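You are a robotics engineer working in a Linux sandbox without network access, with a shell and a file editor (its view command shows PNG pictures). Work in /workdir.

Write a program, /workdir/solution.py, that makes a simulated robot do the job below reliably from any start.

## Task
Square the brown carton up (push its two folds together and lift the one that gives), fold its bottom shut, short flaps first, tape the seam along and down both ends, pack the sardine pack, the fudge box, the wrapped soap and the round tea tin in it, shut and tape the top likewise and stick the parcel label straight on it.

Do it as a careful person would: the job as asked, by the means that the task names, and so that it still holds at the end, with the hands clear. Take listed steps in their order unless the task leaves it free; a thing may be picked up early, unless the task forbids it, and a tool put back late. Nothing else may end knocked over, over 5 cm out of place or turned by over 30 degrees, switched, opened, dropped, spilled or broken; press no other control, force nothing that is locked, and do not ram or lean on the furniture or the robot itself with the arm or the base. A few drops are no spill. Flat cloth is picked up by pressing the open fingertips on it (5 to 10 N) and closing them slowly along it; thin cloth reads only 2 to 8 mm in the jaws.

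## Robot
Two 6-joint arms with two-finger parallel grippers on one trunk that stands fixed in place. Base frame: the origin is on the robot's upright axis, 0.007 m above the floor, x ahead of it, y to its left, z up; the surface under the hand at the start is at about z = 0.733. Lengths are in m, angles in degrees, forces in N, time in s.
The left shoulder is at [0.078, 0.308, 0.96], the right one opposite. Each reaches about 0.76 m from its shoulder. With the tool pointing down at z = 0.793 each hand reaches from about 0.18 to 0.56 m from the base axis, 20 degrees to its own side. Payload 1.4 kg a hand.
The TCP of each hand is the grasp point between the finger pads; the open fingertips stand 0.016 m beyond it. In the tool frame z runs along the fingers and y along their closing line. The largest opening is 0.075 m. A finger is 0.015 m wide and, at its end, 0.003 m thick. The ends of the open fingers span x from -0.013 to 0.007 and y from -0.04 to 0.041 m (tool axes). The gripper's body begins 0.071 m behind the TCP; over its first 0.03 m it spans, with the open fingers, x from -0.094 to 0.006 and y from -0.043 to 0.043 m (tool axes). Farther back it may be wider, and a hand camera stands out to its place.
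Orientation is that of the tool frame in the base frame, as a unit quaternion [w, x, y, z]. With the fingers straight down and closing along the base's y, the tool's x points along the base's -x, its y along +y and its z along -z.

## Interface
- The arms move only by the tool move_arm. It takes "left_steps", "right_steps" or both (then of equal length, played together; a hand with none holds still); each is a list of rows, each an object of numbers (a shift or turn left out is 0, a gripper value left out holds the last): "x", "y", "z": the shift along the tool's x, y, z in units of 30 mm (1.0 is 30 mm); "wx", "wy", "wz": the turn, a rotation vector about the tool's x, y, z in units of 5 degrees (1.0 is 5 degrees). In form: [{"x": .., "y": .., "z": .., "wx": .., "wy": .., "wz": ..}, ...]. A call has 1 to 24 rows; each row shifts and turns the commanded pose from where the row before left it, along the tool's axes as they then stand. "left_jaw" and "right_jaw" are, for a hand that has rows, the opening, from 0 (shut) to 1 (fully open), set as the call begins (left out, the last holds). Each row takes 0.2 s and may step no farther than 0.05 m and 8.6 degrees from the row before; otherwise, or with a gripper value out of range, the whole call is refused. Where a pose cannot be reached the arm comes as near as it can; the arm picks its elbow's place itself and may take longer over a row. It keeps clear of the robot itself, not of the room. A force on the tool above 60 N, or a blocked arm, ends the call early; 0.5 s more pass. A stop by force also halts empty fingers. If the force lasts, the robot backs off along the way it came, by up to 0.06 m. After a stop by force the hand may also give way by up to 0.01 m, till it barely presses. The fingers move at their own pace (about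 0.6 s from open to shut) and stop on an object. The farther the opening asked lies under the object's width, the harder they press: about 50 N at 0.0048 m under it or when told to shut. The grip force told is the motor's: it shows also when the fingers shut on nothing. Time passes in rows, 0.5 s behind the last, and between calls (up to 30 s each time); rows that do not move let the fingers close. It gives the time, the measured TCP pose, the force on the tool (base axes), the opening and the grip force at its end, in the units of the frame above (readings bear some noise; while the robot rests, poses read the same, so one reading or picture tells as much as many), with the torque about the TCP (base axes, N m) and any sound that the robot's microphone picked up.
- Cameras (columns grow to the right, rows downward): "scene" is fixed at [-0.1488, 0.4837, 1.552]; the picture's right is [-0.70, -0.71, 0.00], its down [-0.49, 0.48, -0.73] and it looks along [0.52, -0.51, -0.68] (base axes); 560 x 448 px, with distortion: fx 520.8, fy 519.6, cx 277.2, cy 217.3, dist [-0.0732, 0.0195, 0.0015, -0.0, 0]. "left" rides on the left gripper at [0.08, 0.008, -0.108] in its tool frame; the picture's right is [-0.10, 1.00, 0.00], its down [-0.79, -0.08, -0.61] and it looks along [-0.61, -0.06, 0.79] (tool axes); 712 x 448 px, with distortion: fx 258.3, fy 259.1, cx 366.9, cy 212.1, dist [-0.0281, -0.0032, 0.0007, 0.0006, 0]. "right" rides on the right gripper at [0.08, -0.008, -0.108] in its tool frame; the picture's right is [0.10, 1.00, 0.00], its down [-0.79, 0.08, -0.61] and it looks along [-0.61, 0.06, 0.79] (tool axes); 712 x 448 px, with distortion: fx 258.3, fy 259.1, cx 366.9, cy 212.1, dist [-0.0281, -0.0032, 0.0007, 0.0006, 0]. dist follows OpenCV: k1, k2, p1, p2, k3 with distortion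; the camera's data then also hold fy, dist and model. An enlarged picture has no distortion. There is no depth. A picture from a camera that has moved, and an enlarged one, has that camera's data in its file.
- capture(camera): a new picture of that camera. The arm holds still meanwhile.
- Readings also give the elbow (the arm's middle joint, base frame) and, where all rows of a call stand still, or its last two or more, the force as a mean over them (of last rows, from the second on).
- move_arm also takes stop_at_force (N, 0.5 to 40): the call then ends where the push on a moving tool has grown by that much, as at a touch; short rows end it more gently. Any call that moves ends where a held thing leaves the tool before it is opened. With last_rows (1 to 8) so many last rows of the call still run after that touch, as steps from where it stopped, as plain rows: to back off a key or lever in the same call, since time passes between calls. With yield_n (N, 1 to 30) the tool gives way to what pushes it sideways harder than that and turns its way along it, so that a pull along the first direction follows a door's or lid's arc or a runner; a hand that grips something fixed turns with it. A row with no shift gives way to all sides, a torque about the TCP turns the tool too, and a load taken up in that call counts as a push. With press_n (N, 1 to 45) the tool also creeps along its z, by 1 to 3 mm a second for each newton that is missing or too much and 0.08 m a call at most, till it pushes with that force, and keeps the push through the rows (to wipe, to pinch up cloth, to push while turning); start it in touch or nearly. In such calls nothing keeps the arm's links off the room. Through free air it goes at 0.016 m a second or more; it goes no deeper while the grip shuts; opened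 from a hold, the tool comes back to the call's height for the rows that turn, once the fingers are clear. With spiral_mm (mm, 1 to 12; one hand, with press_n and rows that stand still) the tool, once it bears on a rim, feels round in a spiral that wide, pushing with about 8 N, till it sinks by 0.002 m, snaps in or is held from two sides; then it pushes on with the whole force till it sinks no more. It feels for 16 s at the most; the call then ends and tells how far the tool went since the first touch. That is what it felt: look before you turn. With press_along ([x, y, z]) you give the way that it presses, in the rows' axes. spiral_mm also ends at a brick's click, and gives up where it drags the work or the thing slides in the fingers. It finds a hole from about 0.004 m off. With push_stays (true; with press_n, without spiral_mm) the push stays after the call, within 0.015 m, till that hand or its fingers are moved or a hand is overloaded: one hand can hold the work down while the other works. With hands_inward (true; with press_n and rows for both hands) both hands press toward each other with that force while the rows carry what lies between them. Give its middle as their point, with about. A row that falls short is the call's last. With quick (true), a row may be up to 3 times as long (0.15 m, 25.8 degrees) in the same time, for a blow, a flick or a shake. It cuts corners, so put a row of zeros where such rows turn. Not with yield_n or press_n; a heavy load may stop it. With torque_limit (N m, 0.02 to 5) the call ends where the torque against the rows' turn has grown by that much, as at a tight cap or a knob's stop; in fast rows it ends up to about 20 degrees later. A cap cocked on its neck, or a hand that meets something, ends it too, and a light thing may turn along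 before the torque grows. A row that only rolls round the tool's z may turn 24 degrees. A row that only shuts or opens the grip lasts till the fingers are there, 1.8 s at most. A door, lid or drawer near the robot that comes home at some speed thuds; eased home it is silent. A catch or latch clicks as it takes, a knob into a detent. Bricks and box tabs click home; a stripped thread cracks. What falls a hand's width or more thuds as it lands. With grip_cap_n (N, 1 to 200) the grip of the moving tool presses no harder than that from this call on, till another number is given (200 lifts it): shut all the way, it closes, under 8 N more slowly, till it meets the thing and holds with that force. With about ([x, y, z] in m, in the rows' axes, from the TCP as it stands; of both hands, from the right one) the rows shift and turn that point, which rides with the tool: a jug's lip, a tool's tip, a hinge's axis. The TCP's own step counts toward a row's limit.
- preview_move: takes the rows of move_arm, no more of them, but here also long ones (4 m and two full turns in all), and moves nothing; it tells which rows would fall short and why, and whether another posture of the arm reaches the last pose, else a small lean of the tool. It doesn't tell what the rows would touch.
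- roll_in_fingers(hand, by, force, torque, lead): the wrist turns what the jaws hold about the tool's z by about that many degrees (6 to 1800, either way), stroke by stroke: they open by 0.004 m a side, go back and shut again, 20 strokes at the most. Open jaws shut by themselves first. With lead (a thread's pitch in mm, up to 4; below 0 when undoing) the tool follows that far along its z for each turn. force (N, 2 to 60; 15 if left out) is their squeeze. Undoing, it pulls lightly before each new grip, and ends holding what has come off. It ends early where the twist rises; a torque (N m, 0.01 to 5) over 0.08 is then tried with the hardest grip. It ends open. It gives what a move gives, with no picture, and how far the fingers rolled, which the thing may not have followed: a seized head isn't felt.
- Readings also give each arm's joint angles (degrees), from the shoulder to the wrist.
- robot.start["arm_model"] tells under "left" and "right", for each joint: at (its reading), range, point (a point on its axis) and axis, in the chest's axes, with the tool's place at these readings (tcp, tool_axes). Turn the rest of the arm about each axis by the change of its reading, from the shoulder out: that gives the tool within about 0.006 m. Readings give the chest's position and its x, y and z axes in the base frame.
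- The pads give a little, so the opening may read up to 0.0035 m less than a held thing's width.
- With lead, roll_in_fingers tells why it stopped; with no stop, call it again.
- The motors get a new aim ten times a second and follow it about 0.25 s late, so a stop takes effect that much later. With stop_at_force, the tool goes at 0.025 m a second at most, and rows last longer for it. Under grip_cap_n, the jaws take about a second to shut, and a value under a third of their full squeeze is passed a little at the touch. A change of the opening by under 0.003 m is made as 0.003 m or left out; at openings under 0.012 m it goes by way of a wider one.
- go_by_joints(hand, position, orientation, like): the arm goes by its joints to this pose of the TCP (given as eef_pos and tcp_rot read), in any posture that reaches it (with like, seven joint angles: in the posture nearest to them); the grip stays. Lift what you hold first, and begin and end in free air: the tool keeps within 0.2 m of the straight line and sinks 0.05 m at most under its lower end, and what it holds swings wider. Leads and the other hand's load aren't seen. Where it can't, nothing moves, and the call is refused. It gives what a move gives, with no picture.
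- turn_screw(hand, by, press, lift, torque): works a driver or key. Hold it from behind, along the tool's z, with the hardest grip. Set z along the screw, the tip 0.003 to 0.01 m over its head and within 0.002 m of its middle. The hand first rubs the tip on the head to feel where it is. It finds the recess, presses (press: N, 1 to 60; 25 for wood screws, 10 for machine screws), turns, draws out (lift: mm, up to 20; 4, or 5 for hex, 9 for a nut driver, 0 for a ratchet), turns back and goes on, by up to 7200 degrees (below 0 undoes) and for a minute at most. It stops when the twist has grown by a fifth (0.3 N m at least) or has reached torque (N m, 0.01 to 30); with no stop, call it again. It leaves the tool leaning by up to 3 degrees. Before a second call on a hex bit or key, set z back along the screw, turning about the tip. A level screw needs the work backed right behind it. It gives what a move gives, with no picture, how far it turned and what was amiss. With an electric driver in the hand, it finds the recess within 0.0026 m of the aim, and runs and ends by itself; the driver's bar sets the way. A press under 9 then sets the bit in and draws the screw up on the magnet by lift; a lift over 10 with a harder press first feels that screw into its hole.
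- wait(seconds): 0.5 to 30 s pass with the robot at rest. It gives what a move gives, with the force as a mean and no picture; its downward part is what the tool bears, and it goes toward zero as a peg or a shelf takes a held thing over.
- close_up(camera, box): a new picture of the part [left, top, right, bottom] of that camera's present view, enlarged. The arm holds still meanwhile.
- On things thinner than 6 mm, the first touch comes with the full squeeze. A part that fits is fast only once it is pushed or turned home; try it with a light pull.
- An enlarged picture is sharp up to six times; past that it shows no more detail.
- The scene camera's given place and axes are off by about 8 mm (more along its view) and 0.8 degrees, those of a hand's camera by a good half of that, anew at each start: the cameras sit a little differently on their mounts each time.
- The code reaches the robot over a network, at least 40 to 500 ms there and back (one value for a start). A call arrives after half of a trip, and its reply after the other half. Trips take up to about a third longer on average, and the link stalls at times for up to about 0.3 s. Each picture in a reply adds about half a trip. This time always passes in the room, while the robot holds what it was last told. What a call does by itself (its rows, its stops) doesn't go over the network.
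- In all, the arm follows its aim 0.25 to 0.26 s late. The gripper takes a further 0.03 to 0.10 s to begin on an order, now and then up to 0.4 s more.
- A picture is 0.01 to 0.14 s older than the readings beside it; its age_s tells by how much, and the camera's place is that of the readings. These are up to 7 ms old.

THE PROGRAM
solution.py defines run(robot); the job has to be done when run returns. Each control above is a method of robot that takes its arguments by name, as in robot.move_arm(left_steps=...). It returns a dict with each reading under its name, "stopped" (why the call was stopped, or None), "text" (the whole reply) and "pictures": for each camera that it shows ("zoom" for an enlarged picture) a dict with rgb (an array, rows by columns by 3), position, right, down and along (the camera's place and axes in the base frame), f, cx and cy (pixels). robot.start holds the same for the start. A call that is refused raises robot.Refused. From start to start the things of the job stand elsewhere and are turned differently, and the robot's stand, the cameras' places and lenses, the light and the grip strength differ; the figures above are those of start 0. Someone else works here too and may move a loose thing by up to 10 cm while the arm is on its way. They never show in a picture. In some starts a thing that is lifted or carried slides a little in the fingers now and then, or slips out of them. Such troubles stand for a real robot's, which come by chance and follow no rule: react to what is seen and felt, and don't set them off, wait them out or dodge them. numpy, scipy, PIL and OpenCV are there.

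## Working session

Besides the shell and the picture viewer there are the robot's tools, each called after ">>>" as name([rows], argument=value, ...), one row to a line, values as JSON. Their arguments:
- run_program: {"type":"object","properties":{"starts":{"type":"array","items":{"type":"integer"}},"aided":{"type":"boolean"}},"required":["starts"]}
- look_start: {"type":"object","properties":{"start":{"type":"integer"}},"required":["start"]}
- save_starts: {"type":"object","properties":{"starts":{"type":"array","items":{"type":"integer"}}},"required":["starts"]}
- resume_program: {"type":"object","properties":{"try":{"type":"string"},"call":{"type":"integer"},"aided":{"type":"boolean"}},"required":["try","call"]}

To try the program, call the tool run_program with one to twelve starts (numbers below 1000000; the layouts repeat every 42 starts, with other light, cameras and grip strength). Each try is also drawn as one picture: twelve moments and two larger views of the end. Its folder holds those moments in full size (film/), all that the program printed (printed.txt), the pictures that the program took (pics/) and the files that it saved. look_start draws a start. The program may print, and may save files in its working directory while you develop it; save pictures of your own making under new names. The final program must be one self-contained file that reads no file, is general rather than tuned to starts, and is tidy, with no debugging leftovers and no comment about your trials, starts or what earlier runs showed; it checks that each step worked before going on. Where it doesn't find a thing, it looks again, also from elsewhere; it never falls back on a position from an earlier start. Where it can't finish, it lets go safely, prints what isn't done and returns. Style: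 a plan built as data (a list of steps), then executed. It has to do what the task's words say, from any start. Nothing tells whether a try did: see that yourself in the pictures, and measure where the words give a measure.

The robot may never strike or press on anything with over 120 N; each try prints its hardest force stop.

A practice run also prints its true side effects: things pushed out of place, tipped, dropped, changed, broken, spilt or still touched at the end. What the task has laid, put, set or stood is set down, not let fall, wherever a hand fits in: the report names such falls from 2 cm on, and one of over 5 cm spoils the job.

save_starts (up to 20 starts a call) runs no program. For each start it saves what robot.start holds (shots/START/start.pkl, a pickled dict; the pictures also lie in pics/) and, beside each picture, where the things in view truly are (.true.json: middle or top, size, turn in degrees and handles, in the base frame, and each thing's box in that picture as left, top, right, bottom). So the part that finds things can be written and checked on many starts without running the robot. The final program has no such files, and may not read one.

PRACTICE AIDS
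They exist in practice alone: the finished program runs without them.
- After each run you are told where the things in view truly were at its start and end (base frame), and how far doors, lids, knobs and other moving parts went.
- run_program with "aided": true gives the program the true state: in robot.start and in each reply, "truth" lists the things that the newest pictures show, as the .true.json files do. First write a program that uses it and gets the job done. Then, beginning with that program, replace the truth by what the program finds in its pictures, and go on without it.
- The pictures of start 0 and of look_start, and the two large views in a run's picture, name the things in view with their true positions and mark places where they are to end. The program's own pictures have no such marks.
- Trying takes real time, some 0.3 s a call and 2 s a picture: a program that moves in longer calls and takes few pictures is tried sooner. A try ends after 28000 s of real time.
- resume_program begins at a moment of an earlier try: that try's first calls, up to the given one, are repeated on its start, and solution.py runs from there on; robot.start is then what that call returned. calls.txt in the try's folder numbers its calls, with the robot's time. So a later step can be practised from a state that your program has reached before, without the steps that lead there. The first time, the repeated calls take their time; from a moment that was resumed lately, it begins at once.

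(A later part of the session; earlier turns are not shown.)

```bash
cd /workdir && cat p/survey.py p/handler.py
```

```text
from planner import *

# ---------------------------------------------------------------- finding the things

BENCH = (0.12, 0.92, -0.95, 0.6)
SEEN = 0.3


class Surveyor(Planner):
    """Finds the things, and uses the flat carton to true up the arms and the cameras."""

    def __init__(self, robot):
        super().__init__(robot)
        self.home, self.free = {}, None

    def blockers(self, *but):
        return TRUNK[:1] + self.solids(*but)

    def look(self, cameras=CAMERAS, around=None):
        return [self.view(self.shoot(camera, around)) for camera in cameras]

    def calibration_poses(self, side, middle, count):
        """Postures that see the flat carton and between them tell most about the arm's trim."""
        poses = viewpoints(side, middle, (0.3, 0.38, 0.46), (40, 52, 64, 78))
        Q, margin = self.arms[side].inverse(poses)
        Q = Q[(margin > 10) & (np.abs(Q[:, 4]) < 1.2) & (poses[:, 2, 3] > self.table + 0.16) & (poses[:, 0, 3] > 0.15)]
        Q = Q[self.cramp(side, Q, Stage(None, OPEN, self.solids(), other=self.joints(OTHER[side])), 0.05) == 0]
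        Q = Q[::len(Q) // 150 + 1]
        effects = np.array([trim_effect(Shot(side, None, {side: q}, None), self.trim) / np.repeat([0.002, 0.006], 3)[:, None] for q in Q])
        known, chosen = np.diag(TRIM_SPREAD ** -2), []
        for _ in range(count if len(Q) else 0):
            options = known + np.swapaxes(effects, 1, 2) @ effects
            n = np.argmax(np.linalg.slogdet(options)[1])
            known, effects[n] = options[n], 0
            chosen.append(Q[n])
        return chosen

    def solve_trim(self, shots):
        """Set the trim, the flat carton's pose and the table's height so that the shots agree. Gives the share that do."""
        carton, first_table = self.things["carton"], self.table
        for spans in ((45, 20, 12, 6, 4), (12, 6, 4)):
            solids, measures = shape("carton", carton), []
            for shot in shots:
                view = self.view(shot)
                view.doubt = np.linalg.cholesky(view.doubt @ view.doubt.T + np.diag(np.repeat([0.008, 0.02], 3) ** 2))
                result = fit([view], lambda _: solids, [0], [1], self.blockers("carton"), spans=spans)
                peek("fit", "carton", [view], result.eyes, solids, result.match) if len(spans) == 3 else None  #D
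                if result.match > 0.55 and result.count > 50:
                    firmness = result.grasp[0] + np.linalg.inv(view.doubt @ view.doubt.T)
                    measures.append((shot, inv(carton.pose) @ result.eyes[0], np.linalg.inv(firmness) + np.diag(np.repeat([0.001, 0.003], 3) ** 2)))
            if len(measures) < len(shots) / 2:
                return 0.0
            scales = [np.linalg.inv(np.linalg.cholesky(doubt)) for _, _, doubt in measures]

            def placed(v):
                return pose(carton.pose[:3, 3] + v[-4:-1], rot(Z, v[-1]) @ carton.pose[:3, :3])

            def misses(v):
                rows = np.array([S @ offset(trimmed_eye(shot, v), placed(v) @ eye) for S, (shot, eye, _) in zip(scales, measures)])
                return np.r_[v[:-4] / TRIM_SPREAD, (rows / (1 + (rows ** 2).sum(1, keepdims=True) / 12) ** 0.35).ravel()]

            solution = least_squares(misses, np.r_[self.trim, np.zeros(4)], x_scale=np.r_[TRIM_SPREAD, 0.01, 0.01, 0.01, 1], ftol=1e-3)
            self.set_trim(solution.x[:-4], np.linalg.inv(solution.jac[:, :-4].T @ solution.jac[:, :-4]))
            self.table += solution.x[-2]
            self.things["carton"] = carton = carton._replace(pose=placed(solution.x))
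        self.things["leaflet"] = Thing(pose((self.table - first_table) * Z) @ self.things["leaflet"].pose)
        log("trim", mm(self.trim), "table", mm(self.table), "chi", (solution.fun[len(TRIM_SPREAD):].reshape(-1, 6) ** 2).sum(1).round(), len(shots))  #D
        return ((solution.fun[len(TRIM_SPREAD):].reshape(-1, 6) ** 2).sum(1) < 12).sum() / len(shots)

    def overview(self, attempt):
        """Raise both hands, look over the bench, and give the three shots."""
        target = np.array([0.45, (-0.2, -0.35, -0.05)[attempt % 3], self.table])
        for side in SIDES:
            self.lookout(side, target, 0.55, 0.25 - 0.1 * (attempt % 2))
        shots = [self.shoot(camera) for camera in CAMERAS]
        for shot in shots:
            self.greys[shot.camera].append(View(shot.picture, pose(), None).grey)
        return shots

    def calibrate(self, attempt):
        self.set_trim(0 * TRIM_SPREAD, np.diag(TRIM_SPREAD ** 2))
        self.restart()
        self.things = {}
        shots = self.overview(attempt)
        views = [self.view(shot) for shot in shots]
        seen = search("carton", views, stances("carton", self.table), BENCH, self.blockers(), lift=0.008)
        peek("seen", self, "carton", views, seen)  #D
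        level, B = stances("carton", self.table)[0], seen.thing.pose
        carton = level._replace(pose=pose(B[:3, 3], rot(Z, heading(B[:3, 0])) @ level.pose[:3, :3]))
        around = corners(shape("carton", carton))
        stand = search_leaflet(views, around[:, 2].min(), around.mean(0), self.blockers())
        peek("seen", self, "leaflet", views, stand)  #D
        if min(seen.score, stand.score) < SEEN:
            raise Failed("the flat carton or its leaflet is not in sight")
        self.table, self.things = around[:, 2].min(), {"carton": carton, "leaflet": stand.thing}
        shots.append(self.shoot("scene", around))
        for side in SIDES:
            rest = self.arms[side].forward(self.aim[side])
            left = self.calibration_poses(side, around.mean(0), 8)
            while left:
                q = left.pop(int(np.argmin(np.linalg.norm(left - self.aim[side], axis=1))))
                self.go(side, self.arms[side].forward(q))
                shots.append(self.shoot(side))
                self.greys[side].append(View(shots[-1].picture, pose(), None).grey)
            self.go(side, rest)
        shots += [self.shoot("scene", around), self.shoot("left")]
        if self.solve_trim(shots) < 0.75:
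            raise Failed("the pictures of the flat carton disagree")
        self.aim = {side: self.aim[side] + self.arms[side].offsets for side in SIDES}
        self.survey([self.view(shot) for shot in shots])

    def survey(self, views):
        """Find all the things, and take the part of the table that they span as the room to work in."""
        self.things["leaflet"] = refit("leaflet", views, self.things["leaflet"], self.blockers("leaflet")).thing
        for name in ("feeder", "tape gun", *GOODS):
            seen = search(name, views[:3] + views[4::3], stances(name, self.table), BENCH, self.blockers(name))
            seen = refit(name, views, seen.thing, self.blockers(name), spans=(12, 6, 4))
            peek("seen", self, name, views, seen)  #D
            self.things[name] = seen.thing if seen.score > SEEN else self.hunt(name)
        self.home = dict(self.things)
        feet = corners([solid for solid in self.solids() if solid.colour])
        self.free = cv2.convexHull(feet[feet[:, 2] < self.table + 0.02, :2].astype(np.float32))[:, 0].astype(float)

    def hunt(self, name):
        """Look for a thing all over the bench, from one place after another."""
        for y in (0.1, -0.6, -0.25, 0.35):
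            side = SIDES[y < 0]
            self.lookout(side, np.array([0.42, y, self.table]), 0.4, -1)
            views = self.look((side, "scene"))
            seen = search(name, views, stances(name, self.table), BENCH, self.blockers(name))
            peek("seen", self, name, views, seen)  #D
            if seen.score > SEEN:
                return seen.thing
        raise Failed(f"the {name} is nowhere in sight")
from survey import *

# ---------------------------------------------------------------- keeping track of the things, picking and placing

FAIR, DOABLE = 3.0, 9.0


def ground(T, table):
    """The level frame on the table under a pose, with x along its heading."""
    return pose([*T[:2, 3], table], rot(Z, heading(T[:3, 0])))


def resting(carton, table):
    """The carton, let down or raised till it touches the table."""
    return carton._replace(pose=pose((table - corners(shape("carton", carton))[:, 2].min()) * Z) @ carton.pose)


def astray(name, one, other):
    """How far a thing in one state sticks out of where it is in the other."""
    first, second = (shape(name, thing) for thing in (one, other))
    points = np.concatenate([corners([s]) if s.sides == 4 else apply(s.pose, np.r_[np.eye(3), -np.eye(3)] * s.half) for s in first])
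    return np.min([distance(points, solid) for solid in second], 0).max()


def cheapest_of(first_costs, plan, most=120):
    """Make plans in the order of their first costs for as long as that may pay. Gives the least sum of costs and its plan."""
    best = np.inf, None
    for n in np.argsort(first_costs)[:most]:
        if first_costs[n] + 0.5 < best[0]:
            cost, made = plan(n)
            best = cheapest([best, (first_costs[n] + cost, made)])
    return best


class Handler(Surveyor):
    """Keeps track of the things, which may be moved meanwhile, and of what the hands hold."""

    @property
    def carton(self):
        return self.things["carton"]

    def find_near(self, name, views):
        """The best sighting of a loose thing where it was, or else round about."""
        thing, blockers = self.things[name], self.blockers(name)
        seen = refit(name, views, thing, blockers, form=np.full(len(thing.form), 0.02))
        if seen.score < 0.45:
            area = np.repeat(thing.pose[:2, 3], 2) + [-0.16, 0.16, -0.16, 0.16]
            ways = [way._replace(form=thing.form) for way in stances(name, self.table)]
            seen = max(seen, search(name, views, ways, area, blockers, lift=0.003, form=np.full(len(thing.form), 0.02)), key=lambda s: s.score + 0.08 * (s is seen))
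        return seen

    def review(self):
        """Look over the bench, and note which of the loose things have been moved."""
        views = self.look()
        for name in self.things.keys() & {"feeder", "tape gun", *GOODS}:
            seen = self.find_near(name, views)
            if seen.score > 0.45 and astray(name, seen.thing, self.things[name]) > 0.012:
                peek("seen", self, name, views, seen)  #D
                self.things[name] = seen.thing

    def hold(self, side, name, grip, weight, middle=np.zeros(3)):
        """From now on the thing rides with the hand."""
        thing = self.things.pop(name)
        thing = thing._replace(pose=inv(self.hand(side)) @ thing.pose)
        self.load[side] = Load(balls_round(shape(name, thing), pose()), weight, apply(thing.pose, middle), TIP, name, thing, grip)

    def unload(self, side):
        load = self.load[side]
        if load.name:
            self.things[load.name] = load.thing._replace(pose=self.hand(side) @ load.thing.pose)
        self.load[side] = Load()

    def release(self, side, opening):
        """Ease the push off, so that the hand stays where it is, and open the jaws."""
        self.unload(side)
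        self.bias[side] = np.zeros(6)
        self.play({side: np.array([self.joints(side)] * 2)})
        self.grip(side, opening)

    def make_way(self, choice):
        """Take the other hand away if it is near where this one is to go."""
        other, Q = OTHER[choice.side], self.arms[choice.side].inverse(choice.poses)[0]
        mine, theirs = (self.arms[side].balls(q, hand_parts(0)[2])[0].reshape(-1, 3) for side, q in ((choice.side, Q), (other, self.joints(other))))
        if np.linalg.norm(mine[:, None] - theirs, axis=2).min() < 0.22:
            self.lookout(other, choice.poses[-1][:3, 3], 0.5, 0.42)

    def fit_carton(self, views, guess, play):
        """Fit the carton, and try other angles for each flap that doesn't show where it should."""
        options = dict(blockers=self.blockers("carton"), lift=0.002, tilt=1.0)
        seen = refit("carton", views, guess, form=play, **options)
        for n, hinge in enumerate(HINGES[1:], 1):
            if play[n] > 5 and seen.fit.proof[3 + n] < 0 and seen.score > SEEN:
                others = [refit("carton", views, bent(seen.thing, {hinge: a}), shift=0.003, twist=1, form=np.where(np.arange(9) == n, 15, 2),
                                spans=(20, 8, 4), **options) for a in range(0, 121, 24)]
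                seen = max([seen] + others, key=lambda s: s.fit.proof.sum() + 3 * (s is seen))
        return seen

    def watch(self, *guesses, free=SIDES):
        """Look at the carton, and take the best fit from these guesses of its state. The free hands may move to see more."""
        guesses = guesses or [self.carton]
        middle = guesses[0].pose[:3, 3]
        play = np.array([8 if hinge == "corner" or ENDS[hinge[1]] * guesses[0].pose[2, 2] > -0.5 else 2 for hinge in HINGES])
        for attempt in range(3):
            for side in free if attempt else ():
                self.lookout(side, middle, 0.3 + 0.12 * attempt, 0.3 - 0.1 * attempt)
            views = self.look(around=None if attempt else middle + 1.2 * (corners(shape("carton", guesses[0])) - middle))
            found = [self.fit_carton(views, guess, play) for guess in guesses]
            for guess in guesses if max(seen.score for seen in found) < 0.55 else ():
                way = guess._replace(pose=inv(ground(guess.pose, 0)) @ guess.pose)
                yaws = heading(guess.pose[:3, 0]) + np.arange(-80, 81, 10)
                for place in likely_places(views, shape("carton", way), np.repeat(middle[:2], 2) + [-0.2, 0.2, -0.2, 0.2], yaws, 3):
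                    found.append(self.fit_carton(views, way._replace(pose=place @ way.pose), play))
            seen = max(found, key=lambda s: s.score)
            peek("seen", self, "carton", views, seen)  #D
            if seen.score > 0.5 - 0.05 * attempt:
                self.things["carton"] = seen.thing
                return seen.thing
        raise Failed("the carton is not as it should be")

    def find_carton(self):
        self.watch(*[bent(self.carton, {"corner": a}) for a in (2, 25, 50, 75, 100)])

    def check_still(self, carton):
        """With the hands about to touch it: see that the carton is where it was."""
        far, turned = gap(self.watch(carton, free=()).pose, carton.pose)
        if far > 0.012 or turned > 5:
            raise Failed("the carton was moved")

    def step_back(self, *sides):
        for side in sides or SIDES:
            self.lookout(side, self.carton.pose[:3, 3])

    def back_off(self):
        """After a mishap: let go of the carton, if a hand has it, and take both hands away."""
        self.restart()
        for side in SIDES:
            try:
                if not self.load[side].weight and 0.001 < self.opening(side) < 0.03:
                    self.grip(side, 0.04)
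                self.move({side: self.drawn_back(side, self.hand(side), 0.05)}, 0.08)
            except Failed as failure:
                print(f"While backing off: {failure}.")
        for side in SIDES + SIDES[:1]:
            try:
                self.lookout(side, self.carton.pose[:3, 3] if "carton" in self.things else np.array([0.45, -0.2, self.table]))
            except Failed as failure:
                print(f"While backing off: {failure}.")

    def crowding(self, places, solids, others, room, overhang):
        """What it costs to move solids by each of these poses: for nearness to the others and to the rim of the free table."""
        balls = balls_round(solids, pose())
        centres = carry(places, balls)
        near = np.min([(distance(centres, solid) - balls[:, 3]).min(-1) for solid in others], 0)
        outward = unit(np.roll(self.free, -1, 0) - self.free)[:, ::-1] * [1, -1]
        beyond = (centres[..., :2] @ outward.T - (outward * self.free).sum(1)).max((-1, -2))
        return 6 * np.maximum(0, 1 - near / room) ** 2 + 20 * (near < 0) + (np.maximum(0, beyond) / overhang) ** 2

    def come_to(self, choices, openings=(0.0, 0.0)):
        """Take each hand through free air to the first pose of its choice, and settle it there."""
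        for choice in choices:
            if choice.cost > DOABLE:
                raise Failed(f"the {choice.side} hand lacks reach or room")
        for choice, opening in zip(choices, openings):
            self.go(choice.side, choice.poses[0], opening)
        self.creep({choice.side: choice.poses[0] for choice in choices}, tries=2)
```

```bash
cd /workdir && cat p/mover.py p/closer.py p/taper.py
```

```text
from handler import *

# ---------------------------------------------------------------- picking and placing the goods

SOFT_GRIP = 12


def level_frames(name, thing):
    """Frames in a thing's middle with z up and y along a way in which the jaws may close on it; and its half sizes in them."""
    solid = shape(name, thing)[0]
    up = int(np.abs(solid.pose[2, :3]).argmax())
    across, along = sorted(set(range(3)) - {up}, key=lambda k: solid.half[k])
    yaws = np.arange(0, 360, 20) if solid.sides > 4 and up == 2 else heading(solid.pose[:3, along]) + np.array([0, 180])
    return pose(solid.pose[:3, 3], rot(Z, yaws)), solid.half[[along, across, up]]


def grips_on(half):
    """Tool poses in the level frame of a thing with these half sizes, and what each costs."""
    tilt, off = grid(range(-48, 49, 6), (0, -0.25, 0.25) if half[0] > 0.03 else [0]).T
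    turns = rot(Y, 180 + tilt)
    height = np.maximum(half[2] - 0.022, 0.005 - half[2] + 0.008 * np.abs(turns[:, 2]).sum(1))
    return tip_at(np.outer(off * half[0], X) + np.outer(height, Z) + 0.008 * turns[:, :, 2], turns), (tilt / 45) ** 2 + np.abs(off)


class Mover(Handler):
    """Moves the goods from place to place."""

    def close_look(self, side, name):
        """Find a thing afresh in a hand's camera and the scene's. Gives whether it lies about where it was."""
        thing = self.things[name]
        views = self.look((side, "scene"), corners(shape(name, thing)).mean(0) + 0.15 * grid((-1, 1), (-1, 1), [0]))
        seen = self.find_near(name, views)
        peek("seen", self, name, views, seen)  #D
        if seen.score < SEEN:
            self.things[name] = self.hunt(name)
            return False
        slip = offset(views[0].eye, seen.fit.eyes[0])
        near = apply(views[0].eye @ inv(nudge(0.6 * slip)) @ inv(views[0].eye), seen.thing.pose[:3, 3])
        self.things[name] = seen.thing._replace(pose=pose(np.r_[near[:2], seen.thing.pose[2, 3]], seen.thing.pose[:3, :3]))
        return astray(name, thing, seen.thing) < 0.012

    def pick_plan(self, side, name, goals, costs, rise):
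        """The best way for a hand to take a thing so that it can also put it at one of the goals."""
        frames, half = level_frames(name, self.things[name])
        grips, prefer = grips_on(half)
        pairs = (goals @ grips[:, None]).reshape(-1, 4, 4)
        placing = self.rate(side, self.put_stages(name, pairs, 2 * half[1], rise), np.add.outer(prefer, costs).ravel(), 0, 3)
        leans = pose(np.outer((0, 0.006, 0.006), Z), rot(X, (0, -10, 10)))
        poses = ((frames @ leans[:, None]).reshape(-1, 4, 4) @ grips[:, None]).reshape(-1, 4, 4)
        prefer = np.add.outer(np.minimum(placing.reshape(len(grips), -1).min(1), 99), np.repeat([0, 2, 2], len(frames))).ravel()
        opening, others = min(OPEN, 2 * half[1] + 0.024), self.solids(name)
        choice = self.choose(side, [Stage(pose(0.045 * Z) @ poses @ pose(-0.025 * Z), opening, self.solids()), Stage(poses, opening, others)], prefer)
        return choice.cost, choice, grips[choice.index // (3 * len(frames))], opening

    def put_stages(self, name, poses, width, rise):
        return [Stage(pose(up * Z) @ poses, width + 0.012, self.solids(name)) for up in (rise, rise / 2, 0)]

    def take(self, name, goals, costs, rise):
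        """Pick a thing up with the hand that can best put it at one of the goals. Gives that hand."""
        for _ in range(4):
            cost, choice, grip, opening = cheapest(self.pick_plan(side, name, goals, costs, rise) for side in SIDES)
            log("   pick", name, why(choice))  #D
            side, before = choice.side, self.things[name]
            self.make_way(choice)
            self.come_to([choice], [opening])
            if self.close_look(side, name):
                break
        else:
            raise Failed(f"the {name} does not stay where it was seen")
        (old, half), (new, _) = (level_frames(name, thing) for thing in (before, self.things[name]))
        change = new[gap(new, old[0])[1].argmin()] @ inv(old[0]) if len(old) == 2 else pose(new[0, :3, 3] - old[0, :3, 3])
        goal = change @ choice.poses[1]
        self.creep({side: pose(0.034 * Z) @ goal}, 0.002, 2, speed=0.08)
        if not self.creep({side: goal}, 0.003, 2, 4, speed=0.035) and np.linalg.norm(self.lag(side)) > 0.008:
            raise Failed(f"the fingers met something on their way to the {name}")
        if abs(self.grip(side, 0, SOFT_GRIP) - 2 * half[1]) > 0.011:
            raise Failed(f"the jaws missed the {name}")
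        self.hold(side, name, grip, 1.0)
        self.move({side: self.drawn_back(side, goal, 0.07)}, 0.08)
        return side

    def put(self, side, goals, costs, rise):
        """Set what the hand holds down at the best of the goals."""
        load, width = self.load[side], self.opening(side)
        choice = self.choose(side, self.put_stages(load.name, goals @ load.grip, width, rise), costs)
        log("   put", load.name, why(choice), mm(goals[choice.index][:3, 3]))  #D
        self.make_way(choice)
        self.come_to([choice], [None])
        self.creep({side: [choice.poses[1], pose(0.018 * Z) @ choice.poses[2]]}, 0.003, 2, 4, speed=0.08)
        self.move({side: choice.poses[2]}, GENTLY, push={side: -2.5 * Z})
        log("   landed", mm(self.lag(side)), self.effort(side).round())  #D
        if self.lag(side)[2] < -0.017:
            self.move({side: choice.poses[1::-1]}, 0.08)
            raise Failed(f"the {load.name} met something before it was down")
        self.release(side, width + 0.013)
        self.move({side: choice.poses[1::-1]}, 0.08)

    def free_spots(self, name, thing, keep_off=(), handy=1.0):
        """Level frames for a thing on the table, and what each costs for lack of room and for being far from the right arm."""
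        half = level_frames(name, thing)[1]
        x, y, yaw = grid(np.arange(0.2, 0.6, 0.025), np.arange(-0.6, 0.45, 0.025), range(0, 180, 45)).T
        spots = pose(np.c_[x, y, np.full(len(x), self.table + half[2])], rot(Z, yaw))
        left, right = (np.hypot(x - SHOULDER[side][0], y - SHOULDER[side][1]) for side in SIDES)
        own = left if thing.pose[1, 3] > -0.1 else right
        cost = self.crowding(spots, [Solid(pose(), half)], self.solids(name) + list(keep_off), 0.055, 0.01) + 2 * np.hypot(x - thing.pose[0, 3], y - thing.pose[1, 3])
        cost += handy * np.clip((right - 0.42) / 0.04, 0, 1.5) ** 2 + (np.maximum(0, np.abs(own - 0.34) - 0.1) / 0.03) ** 2 + (np.maximum(0, 0.28 - x) / 0.03) ** 2
        best = np.argsort(cost)[:30]
        return np.concatenate([spots[best], spots[best] @ turn(Z, 180)]), np.tile(cost[best] - cost.min(), 2)

    def shift_aside(self, name, keep_off=(), handy=1.0):
        spots = self.free_spots(name, self.things[name], keep_off, handy)
        side = self.take(name, *spots, 0.06)
        self.put(side, *spots, 0.06)
        self.close_look(side, name)

    def make_room(self, zone, *keep_off):
        """Move the goods that reach into a solid out of it."""
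        for name in GOODS:
            balls = balls_round(shape(name, self.things[name]), pose())
            if (distance(balls[:, :3], zone) < balls[:, 3]).any():
                self.shift_aside(name, [solid._replace(half=np.subtract(solid.half, 0.02)) for solid in (zone, *keep_off)])
                self.step_back()
from former import *

# ---------------------------------------------------------------- folding the flaps shut

FLAP_FORCE = 4.5

# The middle of the fingers' slanting backs, in the tool frame.
BACKS = np.array([-0.048, 0, -0.0235])


def spring_back(most):
    """The angle at which a flap comes to rest after it was folded this far."""
    return 0.66 * (most - 12)


def seam_frame(carton):
    """A level frame in the middle of the upper end's shut face, with x along the seam towards the robot's left."""
    along = unit(carton.pose[:3, 0] * [1, 1, 0])
    middle = np.mean([carton_plates(carton)[wall].pose[:3, 3] for wall in WALLS], 0) + (HEIGHT / 2 + CARD) * Z
    return pose(middle, axes(Z, along * np.sign(along @ [-0.5, 0.87, 0])))


def touching(plate, points, turns):
    """Tool poses with the shut tips at points on a plate, backed off till the hand just touches it; and by how far."""
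    balls, poses = np.vstack(hand_parts(0)), tip_at(apply(plate.pose, points), turns)
    local = carry(inv(plate.pose) @ poses, balls)
    over = (np.abs(local[..., 0]) < plate.half[0] + 0.004) & (np.abs(local[..., 2]) < plate.half[2] + 0.006)
    back = np.where(over, plate.half[1] + balls[:, 3] - local[..., 1], 0).max(-1)
    return pose(back[..., None] * plate.pose[:3, 1]) @ poses, back


class Closer(Former):
    """Folds an end of the carton shut."""

    def stroke(self, side, hinge, cartons, turns, spots, prefer, others):
        """The best way for a hand to come to a flap and push it through the carton's states, while the other arm takes these postures.

        Of the turns, one is picked for the stroke's second half, and then another to begin with."""
        plates = [carton_plates(carton) for carton in cartons]
        flaps, solids, count = [P.pop(hinge) for P in plates], self.solids("carton"), len(cartons)

        def stages_for(numbers, runs, spots):
            poses, backs = zip(*[touching(flaps[n], spots, R) for n, R in zip(numbers, runs)])
            stages = [Stage(P, 0, solids, list(plates[n].values()), other=others[n]) for n, P in zip(numbers, poses)]
            return stages, (np.array(backs) ** 2).mean(0) / 0.015 ** 2

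        stages, cost = stages_for(range(count // 2 + 1, count), [turns] * count, spots)
        best = self.choose(side, stages, prefer + cost).index
        swing = logm(turns[best].T @ turns)
        near = np.flatnonzero((np.linalg.norm(swing, axis=1) < 1) & (spots == spots[best]).all(1))
        shares = np.clip(1.2 - 1.2 * np.arange(count) / (count // 2 + 1), 0, 1)
        stages, cost = stages_for(range(count), [turns[best] @ expm(share * swing[near]) for share in shares], spots[best])
        outward = flaps[0].pose[:3, 1]
        coming = [Stage(pose(0.03 * outward + 0.05 * Z) @ stages[0].poses, 0, solids + shape("carton", cartons[0]), other=others[0]),
                  stages[0]._replace(poses=pose(0.015 * outward) @ stages[0].poses)]
        return self.choose(side, coming + stages, 0.5 * (prefer[near] + prefer[best]) + cost + (swing[near] ** 2).sum(1))

    def short_strokes(self, carton, end, most):
        """The hands push the short flaps towards each other at their middles, which leaves the carton square and in place."""
        along, plates = seam_frame(carton)[:3, 0], carton_plates(carton)
        hinges = [(wall, end) for wall in sorted(SHORT, key=lambda wall: -plates[wall].pose[:3, 3] @ along)]
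        cartons = [bent(carton, dict(zip(hinges, pair))) for pair in np.linspace([angle(carton, hinge) for hinge in hinges], most, 9)]
        choices, others, spots = [], [None] * 9, np.tile((0.06 - FLAP / 2) * Z, (len(ANY_TURN), 1))
        for side, hinge in zip(SIDES, hinges):
            choices.append(self.stroke(side, hinge, cartons, ANY_TURN, spots, np.zeros(len(spots)), others))
            others = self.arms[side].inverse(choices[-1].poses[2:])[0]
        return hinges, cartons, choices

    def bridge(self, carton, end, wall):
        """The right hand's way to hold both short flaps down with its fingers' slanting backs, clear of this wall's flap."""
        S = seam_frame(carton)
        aside = -carton_plates(carton)[wall].pose[:3, 1]
        yaw, twist, off = grid((0, 180), range(-16, 17, 4), (0.02, 0.026, 0.032)).T
        turns = S[:3, :3] @ rot(Z, yaw + twist) @ rot(Y, 225)
        down = pose(S[:3, 3] + off[:, None] * aside - 0.005 * Z - turns @ BACKS, turns)
        held = carton_plates(bent(carton, {(wall, end): 50}))
        stages = [Stage(pose(0.1 * Z) @ down, 0, self.solids()), Stage(down, 0, self.solids("carton"), [held[w, end] for w in LONG])]
        return self.choose("right", stages, (twist / 25) ** 2)

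    def long_strokes(self, carton, end, walls, bridged):
        """The left hand folds the first of these walls' flaps and the right one the other. Gives the cost, too."""
        hinges, along = [(wall, end) for wall in walls], seam_frame(carton)[:3, 0]
        carton = bent(carton, {(wall, end): 90 for wall in SHORT})
        start = np.array([angle(carton, hinge) for hinge in hinges])
        angles, bridge, others = np.linspace(start, 88, 6), None, [None] * 6
        if bridged:
            bridge, half = self.bridge(carton, end, walls[0]), [max(50, start[0]), start[1]]
            angles = np.r_[np.linspace(start, half, 4), np.linspace(half, 88, 6)[1:]]
            others = [self.arms["right"].inverse(bridge.poses[1])[0]] * 4 + others
        cartons, choices = [bent(carton, dict(zip(hinges, pair))) for pair in angles], []
        for side, hinge in zip(SIDES, hinges):
            turns, off = np.tile(ANY_TURN, (2, 1, 1)), np.repeat([0.006, 0.025], len(ANY_TURN))
            spots = np.outer(off * SIGN[side] * np.sign(carton_plates(carton)[hinge].pose[:3, 0] @ along), X) + (0.064 - FLAP / 2) * Z
            prefer = 8 * np.maximum(0, 0.45 + SIGN[side] * turns[:, :, 2] @ along) ** 2 + (20 if bridged else 100) * (off - 0.006)
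            choices.append(self.stroke(side, hinge, cartons if side == "left" else cartons[-6:], turns, spots, prefer, others))
            others = self.arms[side].inverse(choices[-1].poses[-6:])[0]
        return sum(choice.cost for choice in choices + [bridge] * bridged), hinges, cartons, choices, bridge

    def push_flaps(self, hinges, cartons, ways):
        """Take the hands along their ways, a pose for each state of the carton, and see that their flaps give."""
        self.move({side: way[0] for side, way in ways.items()}, 0.06, push=self.push)
        for n, carton in enumerate(cartons[1:], 1):
            inward = {side: -carton_plates(carton)[hinge].pose[:3, 1] for side, hinge in zip(ways, hinges)}
            self.creep({side: way[n] for side, way in ways.items()}, 0.004, 1 + 2 * (carton is cartons[-1]), 6, speed=0.07,
                       push={side: FLAP_FORCE * inward[side] for side in ways})
            self.things["carton"] = bent(carton, {hinge: max(spring_back(angle(carton, hinge)), angle(cartons[0], hinge)) for hinge in hinges})
            if n % 2 == (len(cartons) - 1) % 2:  #D
                self.shoot("scene", corners(shape("carton", carton)))  #D
                peek("truth", ([round(angle(carton, h)) for h in hinges], [(mm(self.lag(k)), self.effort(k).round()) for k in ways]))  #D
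            if sum(self.lag(side) @ inward[side] for side in ways) > 0.035:
                self.move({side: way[n::-1] for side, way in ways.items()})
                raise Failed("a flap does not give")

    def fold_short(self, attempt, end):
        """Fold the short flaps in, and on beyond shut, so that they spring back as little as may be."""
        carton = self.watch()
        most, enough = (153 + 3 * min(attempt, 2), 85) if end == "bottom" else (122, 55)
        if flap_angles(carton, SHORT, end).min() < enough:
            hinges, cartons, choices = self.short_strokes(carton, end, most)
            log("   short", why(*choices))  #D
            self.come_to(choices)
            self.check_still(carton)
            self.move({c.side: c.poses[1] for c in choices})
            self.push_flaps(hinges, cartons, {c.side: c.poses[2:] for c in choices})
            back = [n for n, c in enumerate(cartons, 2) if angle(c, hinges[0]) > 90][::-1]
            self.move({c.side: [*c.poses[back], self.drawn_back(c.side, c.poses[back[-1]], 0.11)] for c in choices})
            self.step_back()
            if flap_angles(self.watch(), SHORT, end).min() < enough - 2 * attempt:
                raise Failed("the short flaps sprang back too far")

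    def fold_long(self, attempt, end):
        """Fold the long flaps over the short ones, which are held down meanwhile if they stand up."""
        carton = self.watch()
        if flap_angles(carton, LONG, end).min() < 44:
            bridged = bool(end == "top" and flap_angles(carton, LONG, end).max() < 40)
            _, hinges, cartons, (left, right), bridge = cheapest(self.long_strokes(carton, end, walls, bridged) for walls in (LONG, LONG[::-1]))
            log("   long", hinges, why(left, right, bridge))  #D
            self.come_to([left, bridge or right])
            self.move({c.side: c.poses[1] for c in (left, right)[:2 - bridged]})
            if bridged:
                self.creep({"right": bridge.poses[1]}, speed=0.07, push={"right": -5 * Z})
                self.push_flaps(hinges, cartons[:4], {"left": left.poses[2:6]})
                self.move({"right": bridge.poses[0]})
                self.things["carton"] = cartons[3]
                self.come_to([right])
                self.move({"right": right.poses[1]})
            self.push_flaps(hinges, cartons[-6:], {c.side: c.poses[-6:] for c in (left, right)})
            self.move({c.side: pose(0.07 * Z + 0.025 * carton_plates(carton)[wall].pose[:3, 1]) @ c.poses[-1] for c, (wall, _) in zip((left, right), hinges)})
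            self.things["carton"] = bent(self.carton, {hinge: 52 for hinge in hinges})
            self.step_back()
            if flap_angles(self.watch(), LONG, end).min() < 44:
                raise Failed("the long flaps sprang back too far")
from closer import *

# ---------------------------------------------------------------- taping

GUN_GRIP = pose([-0.195, 0.031, -0.004], rot(Y, -30) @ axes(-Z, X))

# The roller's way: along the seam and above it, the gun's backward lean, and the push along the seam and upward.
END = LENGTH / 2 + CARD / 2 + ROLLER
TAPE_WAY = np.array([(-END - 0.03, -0.05, 12, 0, 0), (-END, -0.072, 12, 5.5, 0), (-END, -0.005, 12, 5.5, 0), (-END + 0.004, 0.009, 14, 2, -1),
                     (-END + 0.015, ROLLER, 16, 0.7, -6), (0.01, ROLLER, 16, 0.7, -6),
                     (END - 0.015, ROLLER, -30, 0.7, -6), (END - 0.004, 0.009, -40, -2, -2), (END, -0.005, -45, -5.5, 0),
                     (END, -0.072, -45, -5.5, 0), (END + 0.06, -0.05, -45, 0, 0)])
HANDOVER = 5


def gun_poses(S, way):
    return S @ pose(way[:, :1] * X + way[:, 1:2] * Z, rot(Y, -way[:, 2]) @ axes(Y, -Z))


class Taper(Closer):
    """Tapes a seam with the gun in the right hand, while the left one holds the carton."""

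    def tape_plan(self, carton, end, grip):
        """The right hand's way with the gun, and the left hand's two holds: first on both long flaps, then beside the seam."""
        S, solids = seam_frame(carton), self.solids("carton", "tape gun")
        shut = shape("carton", bent(carton, {(wall, end): 90 for wall in WALLS}))
        guns = gun_poses(S, TAPE_WAY)
        held = balls_round(shape("tape gun", Thing(pose())), grip)
        way = self.choose("right", [Stage(gun @ grip, 0.022, solids, held=held) for gun in guns], stay=0)
        passing = [(shape("tape gun", Thing(gun)), q) for gun, q in zip(guns, self.arms["right"].inverse(way.poses)[0])]
        along, tilt, flip = grid((0.065, 0.08), range(-10, 61, 5), (0, 180)).T
        first = S @ tip_at(np.outer(along, X), rot(Y, 180 + tilt) @ rot(Z, flip))
        spots = np.repeat(grid((0.1, 0.06, 0.0), (-0.07, 0.07), [0]), len(ANY_TURN), 0)
        second = tip_on(apply(S, spots), np.tile(ANY_TURN, (6, 1, 1)), Z)
        holds = []
        for poses, opening, moments, prefer in ((first, OPEN, passing[HANDOVER:HANDOVER + 1], ((tilt - 25) / 40) ** 2 + 10 * (along - 0.065)),
                                                (second, 0, passing[HANDOVER:], 2 * (1 + second[:, 2, 2]) ** 2 + 3 * spots[:, 0])):
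            stages = [Stage(pose((0.03 + 0.6 * opening) * Z) @ poses, opening, solids + moments[0][0], other=moments[0][1])]
            holds.append(self.choose("left", stages + [Stage(poses, opening, solids + gun, shut, other=q) for gun, q in moments], prefer))
        return way, *holds
```

```bash
cd /workdir && cat p/former.py
```

```text
from mover import *

# ---------------------------------------------------------------- forming the carton

# The ways in which the four edges of the shut fingers run from their tip.
FINGER_EDGES = grid((0, -1), (-0.29, 0.29), [-1])
PINCH, CARTON_WEIGHT = 0.05, 1.4

# The corner's angle when the newly opened carton is let go, and that to which it is bent to stay square.
SPRUNG, OVERSQUARE = 55, 127

# Where both arms reach all round the flat carton and the standing one: x, y and the heading of its length.
OPENING_SPOT, WORK_SPOT = np.array([0.43, -0.24, 80]), np.array([0.41, -0.195, 118])


def off_spot(poses):
    yaw = np.degrees(np.arctan2(poses[..., 1, 0], poses[..., 0, 0]))
    return (((poses[..., :2, 3] - WORK_SPOT[:2]) / 0.045) ** 2).sum(-1) + np.minimum((wrap(yaw - WORK_SPOT[2], 180) / 9) ** 2, 4)


def sheared(carton, corner, share=0.5):
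    """The carton with another corner angle; it stays in place this share of the way from its front wall to its back wall."""
    other = bent(carton, {"corner": corner})
    shift = carton_plates(carton)["back"].pose[:3, 3] - carton_plates(other)["back"].pose[:3, 3]
    return other._replace(pose=pose(share * shift) @ other.pose)


def tipped(carton):
    """The lying carton, with its bottom end raised."""
    edge = apply(carton.pose, [0, -(WIDTH + CARD) / 2, HEIGHT / 2 + FLAP])
    return carton._replace(pose=pose(edge, rot(carton.pose[:3, 0], 25)) @ pose(-edge) @ carton.pose)


def slant(turns, outward):
    """By how many degrees the shut fingers' foremost edge leans outward from upright."""
    edges = turns @ FINGER_EDGES.T
    return np.degrees(np.arctan2(outward @ edges, Z @ edges)).min(-1)


def tip_on(point, turns, *normals):
    """Tool poses whose shut fingertips touch, at the point, the faces with these normals."""
    return tip_at(point + sum((np.abs(n @ turns) @ [0.008, 0.003, 0])[..., None] * n for n in normals), turns)


class Former(Mover):
    """Squares the carton, turns it over and folds its flaps."""

    def fold_pushes(self, carton, angles, but=()):
        """For both hands: the ways of their tips at the two folds, from above the table through these corner angles.

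        The tips' edge lies level and bears on the crease itself, where a push opens the carton most easily."""
        G, choices, others = ground(carton.pose, self.table), [], [None] * (len(angles) + 2)
        skew, tilt, roll, along = grid(range(-75, 76, 10), range(15, 56, 5), (90, -90), (0, -0.018, 0.018, -0.033, 0.033)).T
        for side in SIDES:
            out = SIGN[side] * G[:3, 0]
            turns = rot(Z, heading(-out) + skew) @ rot(Y, 180 - tilt) @ rot(Z, roll)
            creases = [[-0.12, 0, 0.004] - rot(Y, a) @ X * (0.17 if a < 80 else 0.145) if side == "right" else [0.12, 0, 0.0035] for a in angles]
            poses = [tip_on(apply(G, crease + along[:, None] * Y - 0.0015 * Z), turns, out) for crease in creases]
            poses = [pose(0.012 * out + 0.045 * Z) @ poses[0], pose(0.009 * out) @ poses[0]] + poses
            stages = [Stage(P, 0, self.solids("carton", *but), moved(pose(-0.012 * out), shape("carton", bent(carton, {"corner": a}))), other=q)
                      for P, a, q in zip(poses, [2, 2, *angles], others)]
            Q = self.arms[side].inverse(poses[2])[0]
            stages.append(Stage(pose(0.02 * Z) @ self.arms[side].forward(Q + self.give(side, Q, -30 * out)), 0, ()))
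            prefer = (along / 0.04) ** 2 + (skew / 60) ** 2 + ((tilt - 38) / (22 if side == "right" else 14)) ** 2 + np.maximum(0, 1 - slant(turns, out) / 8) ** 2
            choices.append(self.choose(side, stages, prefer))
            others = self.arms[side].inverse(choices[-1].poses)[0]
        return choices

    def feel_table(self, choices):
        """Ease the tips onto the table under their second poses. Gives their poses, corrected by the heights felt."""
        goals = {c.side: tip_on(np.r_[apply(c.poses[1], TIP)[:2], self.table], c.poses[1][:3, :3], Z) for c in choices}
        self.creep({side: pose(0.012 * Z) @ goal for side, goal in goals.items()}, tries=1, speed=0.07)
        self.move(goals, GENTLY, push={side: -4 * Z for side in goals})
        log("   table felt", [(mm(self.lag(side)), self.effort(side).round()) for side in goals])  #D
        return {c.side: pose(-np.clip(self.lag(c.side)[2] - 0.001, -0.008, 0.008) * Z) @ c.poses for c in choices}

    def opening_cost(self, carton):
        """How hard the flat carton is to open and take where it lies, were the goods out of the way."""
        left, right = self.fold_pushes(carton, (2, 25, 60, 88), GOODS)
        tube, others = bent(carton, {"corner": 92}), [self.arms["right"].inverse(right.poses[-2])[0]] * 2
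        return max(left.cost, right.cost, self.pinch_for("left", ("back", "bottom"), [tube, tipped(tube)], others, (0, -12, -24)).cost)

    def nudge_plan(self, carton, trouble):
        """The push on an edge that brings the flat carton nearest to where it is easily opened, if any does."""
        G, slab = ground(carton.pose, self.table) @ pose(-0.085 * X), np.array([0.206, 0.1355, 0.004])
        edge, along, aside, length = grid((0, 90, 180, 270), np.linspace(-0.88, 0.88, 7), (-11, 0, 11), (0.03, 0.06, 0.095)).T
        normals = rot(Z, edge) @ X
        points, ways = (normals + along[:, None] * np.cross(Z, normals)) * slab * [1, 1, 0], -rot(Z, edge + aside) @ X
        lever = np.cross(points, ways)[:, 2]
        twist = np.c_[ways, np.outer(lever / 0.12 ** 2, Z)] * (length / (1 + (lever / 0.12) ** 2))[:, None]
        places = [G @ nudge(share * twist) for share in (0, 0.25, 0.5, 0.75, 1)]
        fixed, hands = self.solids("carton", *GOODS), [Solid(pose([0.245 * s, 0, 0.045]), (0.03, 0.02, 0.02)) for s in (1, -1)]

        def badness(P):
            yaw = np.degrees(np.arctan2(P[:, 1, 0], P[:, 0, 0]))
            return (((np.c_[P[:, :2, 3], yaw] - OPENING_SPOT) / [0.07, 0.12, 16]) ** 2).sum(1) + self.crowding(P, hands, fixed, 0.03, 9) / 5

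        def squeeze(P):
            return self.crowding(P, [Solid(pose(0.01 * Z), slab)], self.solids("carton"), 0.015, 0.06)

        loss = badness(places[-1]) - badness(G[None]) + np.maximum(0, np.max([squeeze(P) for P in places[2::2]], 0) - squeeze(G[None])) + 3 * length

        def plan(n):
            out, choices = G[:3, :3] @ normals[n], []
            poses = [tip_on(apply(P[n], points[n] + 0.002 * Z), ANY_TURN, out, Z) for P in places]
            poses = [pose(0.014 * out + 0.045 * Z) @ poses[0], pose(0.012 * out) @ poses[0]] + poses
            for side in SIDES:
                J = self.arms[side].jacobian(self.arms[side].inverse(poses[4])[0], TIP)
                sinking = (J[:, 2] * (-out @ J) / STIFFNESS).sum(1) / (J[:, 2] ** 2 / STIFFNESS).sum(1)
                prefer = np.maximum(0, sinking) ** 2 + np.minimum(0, slant(ANY_TURN, out) / 25) ** 2 + 2 + 2 * ANY_TURN[:, 2, 2]
                choices.append(self.choose(side, [Stage(P, 0, self.solids("carton")) for P in poses], prefer))
            choice = cheapest(choices)
            after = carton._replace(pose=places[-1][n] @ inv(G) @ carton.pose)
            return (choice.cost + min(self.opening_cost(after), 6)) / 3 if choice.cost < FAIR else 99, (choice, out, after)

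        cost, made = cheapest_of(loss, plan, 60)
        log("   nudge", badness(G[None]), cost, made[0].side, made[0].cost, mm(made[2].pose[:2, 3]), heading(made[2].pose[:3, 0]))  #D
        return made if cost < min(trouble, 6) / 3 + 0.5 * (trouble > FAIR) else None

    def lay_handy(self, attempt):
        """Push the flat carton by its edges to where both hands can get at it, and move the goods that are in the way."""
        standing = resting(bent(self.carton, {"corner": 90})._replace(pose=self.carton.pose @ turn(X, 90)), self.table)
        places, cost = self.work_spots([standing], but=GOODS)
        work = Solid(places[cost.argmin()] @ standing.pose, (LENGTH / 2 + 0.065, WIDTH / 2 + 0.04, 0.3))
        self.make_room(work, Solid(ground(self.carton.pose, self.table) @ pose(-0.085 * X), (0.3, 0.1, 0.3)))
        for pushes in range(9):
            trouble = self.opening_cost(self.watch())
            log("   opening cost", trouble)  #D
            plan = pushes < 8 and trouble > (1.8 if pushes else 2.5) and self.nudge_plan(self.carton, trouble)
            if not plan:
                break
            choice, out, after = plan
            self.make_way(choice)
            self.come_to([choice])
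            way = self.feel_table([choice])[choice.side]
            for goal in way[1:]:
                self.creep({choice.side: goal}, 0.002, 2, 5, {choice.side: [out, np.cross(Z, out)]}, speed=0.05)
                log("     push", mm(self.point(choice.side)[2] - self.table), mm(self.lag(choice.side)), self.effort(choice.side).round())  #D
                if np.linalg.norm(self.effort(choice.side)) > 9:
                    break
            self.move({choice.side: pose(0.01 * out + 0.05 * Z) @ self.hand(choice.side)})
            self.things["carton"] = after
            self.step_back(choice.side)
        G, hand = ground(self.carton.pose, self.table), np.vstack(hand_parts(0))
        low = carry(inv(G) @ self.fold_pushes(self.carton, (2, 88), GOODS)[0].poses[1], hand)
        low = low[low[:, 2] - hand[:, 3] < 0.06]
        if self.fold_pushes(self.carton, (2, 88))[0].cost > 2:
            self.make_room(Solid(G @ pose((low.min(0) + low.max(0)) / 2), np.ptp(low, axis=0) / 2 + [0.04, 0.04, 0.3]), work)

    def raise_walls(self, carton, attempt):
        """Push the carton's folds together, and lift the right one till the walls stand upright. The hands stay on it."""
        corner = angle(carton, "corner") if angle(carton, "corner") > 6 else 2
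        angles = [corner] + [a for a in (12, 25, 40, 60, 75, 88, 99, 88) if a > corner + 5 or a > 80]
        choices = self.fold_pushes(carton, angles)
        log("   folds", why(*choices))  #D
        self.come_to(choices)
        left_up, right_up, most = ((0.001, 0.001, 25), (0.0, -0.001, 29), (0.001, 0.003, 27), (0.002, -0.004, 31))[attempt % 4]
        ways = {side: pose(up * Z) @ way for (side, way), up in zip(self.feel_table(choices).items(), (left_up, right_up))}
        self.creep({side: way[1] for side, way in ways.items()}, 0.0015, speed=0.06)
        forces = np.interp(angles, (12, 25, 40, 75, 90), (most if corner < 12 else 16, 15, 10, 3, 0))
        for n, force in [(2, 3), (2, 0.4 * forces[0]), *enumerate(forces, 2)]:
            span, a = unit((apply(ways["left"][n], TIP) - apply(ways["right"][n], TIP)) * [1, 1, 0]), math.radians(angles[n - 2])
            push = {"left": -force * math.cos(a) * span - 2 * (force > 3) * Z, "right": force * (math.cos(a) * span - math.sin(a) * Z)}
            self.move({side: way[n] for side, way in ways.items()}, 0.07 if n > 2 else GENTLY, 3 * (n == 2), push=push)
            apart = np.linalg.norm(self.point("left") - self.point("right")) + 0.0007 * np.linalg.norm(self.effort("right")) - 0.008
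            peek("truth", (n, force, mm(apart), [(mm(apply(inv(ground(carton.pose, self.table)), self.point(k))), self.effort(k).round()) for k in SIDES])) if force == 3 or n in (5, 10) else None  #D
            self.things["carton"] = bent(carton, {"corner": angles[n - 2]})
            if apart > 0.406 if a > 0.6 else apart < abs(0.24 + 0.17 * np.exp(1j * a)) - 0.014:
                self.move({side: way[n:1:-1] for side, way in ways.items()}, 0.07, push={side: 0.2 * push[side] for side in SIDES})
                self.move({side: way[1::-1] for side, way in ways.items()}, 0.07)
                raise Failed("the carton did not open")
        self.move({"left": pose(0.015 * span + 0.05 * Z) @ ways["left"][-2]})

    def pinch_for(self, side, hinge, cartons, others=(), skews=(0,)):
        """The best way for a hand to pinch a flap and take the carton through these states. It may come in askew to the flap."""
        lean, flip, off, skew = grid(range(-70, 71, 10), (0, 180), np.linspace(-1, 1, 7), skews).T
        plates = [carton_plates(carton) for carton in cartons]
        flaps = [P.pop(hinge) for P in plates]
        at, turns = np.outer(off * (flaps[0].half[0] - 0.035), X) + (FLAP / 2 - 0.018) * Z, rot(Y, 180 + lean) @ rot(Z, flip)
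        entry, held, out = pose(at, rot(X, skew) @ turns), pose(at, turns), pose(0.055 * Z - 0.015 * turns[:, :, 2])
        solids, rests = self.solids("carton"), [list(P.values()) for P in plates]
        stages = [Stage(flaps[0].pose @ out @ entry, PINCH, solids + rests[0] + flaps[:1]), Stage(flaps[0].pose @ entry, PINCH, solids, rests[0])]
        stages += [Stage(flap.pose @ held, CARD, solids, rest) for flap, rest in zip(flaps[1:], rests[1:])]
        stages.append(Stage(flaps[-1].pose @ out @ held, PINCH, solids + rests[-1]))
        stages[:len(others)] = [stage._replace(other=q) for stage, q in zip(stages, others)]
        return self.choose(side, stages, 0.5 * off ** 2 + (lean / 80) ** 2 + (skew / 30) ** 2)

    def work_spots(self, cartons, yaws=range(108, 131, 4), step=0.02, but=()):
        """Moves for the standing carton in these states, and what each costs for lack of room and of reach."""
        steps, B = grid(np.arange(-4, 5) * step, np.arange(-4, 5) * step, yaws), sheared(cartons[0], 90).pose
        turns = wrap(steps[:, 2] - heading(B[:3, 0]), 180)
        places = pose(np.c_[WORK_SPOT[:2] + steps[:, :2], 0 * turns], rot(Z, turns)) @ pose(-B[:3, 3] * [1, 1, 0])
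        places = np.concatenate([pose()[None], places])
        return places, np.max([self.crowding(places, shape("carton", c), self.solids("carton", *but), 0.045, 0.03) for c in cartons], 0) + off_spot(places @ B) * (0.02 / step) ** 2

    def pinch(self, carton, choices):
        self.come_to(choices, (PINCH, PINCH))
        self.check_still(carton)
        self.creep({c.side: c.poses[1] for c in choices}, 0.004, 2, 5)
        for c in choices:
            if not 0.0012 < self.grip(c.side, 0) < 0.0065:
                raise Failed("the jaws missed the flap")

    def take_through(self, cartons, choices, numbers):
        """Take the pinched carton through those of its states."""
        for n in numbers:
            self.things["carton"], landing = cartons[n], n == len(cartons) - 1
            for c in choices:
                middle = apply(inv(c.poses[n + 1]), sheared(cartons[n], 90).pose[:3, 3]) if len(choices) == 1 else TIP
                self.load[c.side] = Load(weight=0 if landing else CARTON_WEIGHT / len(choices), middle=middle)
            self.move({c.side: c.poses[n + 1] for c in choices}, 0.035 if landing else 0.1)
            self.shoot("scene")  #D
            peek("truth", (mm(cartons[n].pose[:3, 3] - self.table * Z), cartons[n].form[0], [(mm(self.opening(c.side)), mm(self.lag(c.side))) for c in choices]))  #D
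            if min(self.opening(c.side) for c in choices) < 0.001:
                raise Failed("the flap slipped out of the jaws")

    def let_go(self, choices):
        for c in choices:
            self.grip(c.side, PINCH)
        self.move({c.side: c.poses[-1] for c in choices})
        self.step_back(*[c.side for c in choices])

    def open_up(self, attempt):
        """Open the flat carton. While the right hand holds it so, the left one takes a bottom flap and stands it on its top flaps."""
        if attempt:
            self.find_carton()
        if abs(self.watch().pose[2, 2]) > 0.7:
            return
        self.raise_walls(self.carton, attempt)
        self.step_back("left")
        carton = self.watch(*[bent(self.carton, {"corner": a}) for a in (90, 60, 30)], free=["left"])
        if angle(carton, "corner") < 70:
            raise Failed("the carton sank back")
        B = carton.pose
        standing = resting(carton._replace(pose=B @ turn(X, 90)), self.table)
        places, cost = self.work_spots([sheared(standing, SPRUNG, 1)], range(58, 150, 15), 0.04)

        def plan(n):
            way = [resting(carton._replace(pose=P), self.table + 0.05) for P in blend(tipped(carton).pose, places[n] @ standing.pose, np.array([0.3, 0.65, 1]))]
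            way = [sheared(c, a, 1) for c, a in zip(way, (65, 60, SPRUNG))]
            cartons = [carton, sheared(tipped(carton), 82, 1), *way, resting(way[-1], self.table)]
            choice = self.pinch_for("left", ("back", "bottom"), cartons, [self.joints("right")] * 2, (0, -12, -24))
            return choice.cost + sum(self.crowding(pose()[None], shape("carton", c), self.solids("carton"), 0.02, 1)[0] for c in way[:2]), (cartons, [choice])

        cost, (cartons, choices) = cheapest_of(cost + np.random.default_rng(attempt).uniform(0, 0.7, len(cost)), plan, 60)
        log("   stand", cost, why(*choices), mm(cartons[-1].pose[:2, 3]), heading(cartons[-1].pose[:3, 0]))  #D
        self.pinch(carton, choices)
        self.move({"right": pose(0.04 * Z - 0.02 * B[:3, 0]) @ self.hand("right")})
        self.lookout("right", cartons[-1].pose[:3, 3], 0.48, 0.34)
        self.take_through(cartons, choices, range(1, 6))
        self.let_go(choices)
        self.watch(*[sheared(self.carton, a, 1) for a in (SPRUNG, 50, 85)])

    def set_handy(self, attempt):
        """Move the standing carton by a flap to where the hands can best work on it."""
        carton = self.watch()
        places, cost = self.work_spots([carton])
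        if cost[0] > cost.min() + 0.8 + 0.5 * attempt:
            goal, end = places[cost.argmin()] @ carton.pose, "top" if carton.pose[2, 2] > 0 else "bottom"
            cartons = [carton._replace(pose=P) for P in (carton.pose, *pose(0.015 * Z) @ blend(carton.pose, goal, np.array([0, 1])), goal)]
            choices = [cheapest(self.pinch_for(side, (wall, end), cartons) for wall in WALLS for side in SIDES)]
            self.pinch(carton, choices)
            self.take_through(cartons, choices, (1, 2, 3))
            self.let_go(choices)
            if gap(self.watch().pose, goal)[0] > 0.025:
                raise Failed("the carton is not where it was put")

    def square(self, attempt):
        """With a flap in each hand, lean the walls the other way till the creases yield, and set the carton down square."""
        carton = self.watch()
        states = [sheared(carton, a) for a in (90, OVERSQUARE, 90)]
        places, cost = self.work_spots(states[:2])

        def plan(n):
            cartons = [carton, carton] + [c._replace(pose=places[n] @ c.pose) for c in states + states[:1]]
            cartons[1:-1], found = [resting(c, self.table + 0.015) for c in cartons[1:-1]], []
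            for first in LONG:
                left = self.pinch_for("left", (first, "bottom"), cartons)
                for second in set(WALLS) - {first} if left.cost < DOABLE else ["left"]:
                    right = self.pinch_for("right", (second, "bottom"), cartons, self.arms["left"].inverse(left.poses)[0])
                    found.append((left.cost + right.cost + 1.5 * (second in SHORT), (cartons, (first, second), [left, right])))
            return cheapest(found)

        cost, (cartons, walls, choices) = cheapest_of(cost + np.random.default_rng(attempt).uniform(0, 0.5, len(cost)), plan, 4)
        log("   true", walls, why(*choices), mm(cartons[-1].pose[:2, 3]), heading(cartons[-1].pose[:3, 0]))  #D
        self.pinch(carton, choices)
        self.take_through(cartons, choices, (1, 2, 3))
        self.wait(8)
        self.take_through(cartons, choices, (4, 5))
        aim = 90
        for _ in range(4):
            skew = angle(self.watch(cartons[-1], free=()), "corner") - 90
            if abs(skew) < 1.2:
                break
            aim -= skew
            planned, wanted = carton_plates(cartons[-1]), carton_plates(sheared(cartons[-1], aim))
            self.move({c.side: wanted[wall].pose @ inv(planned[wall].pose) @ c.poses[-2] for c, wall in zip(choices, walls)}, GENTLY)
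        self.let_go(choices)
        if abs(angle(self.watch(), "corner") - 90) > 2.5:
            raise Failed("the carton did not stay square")
```

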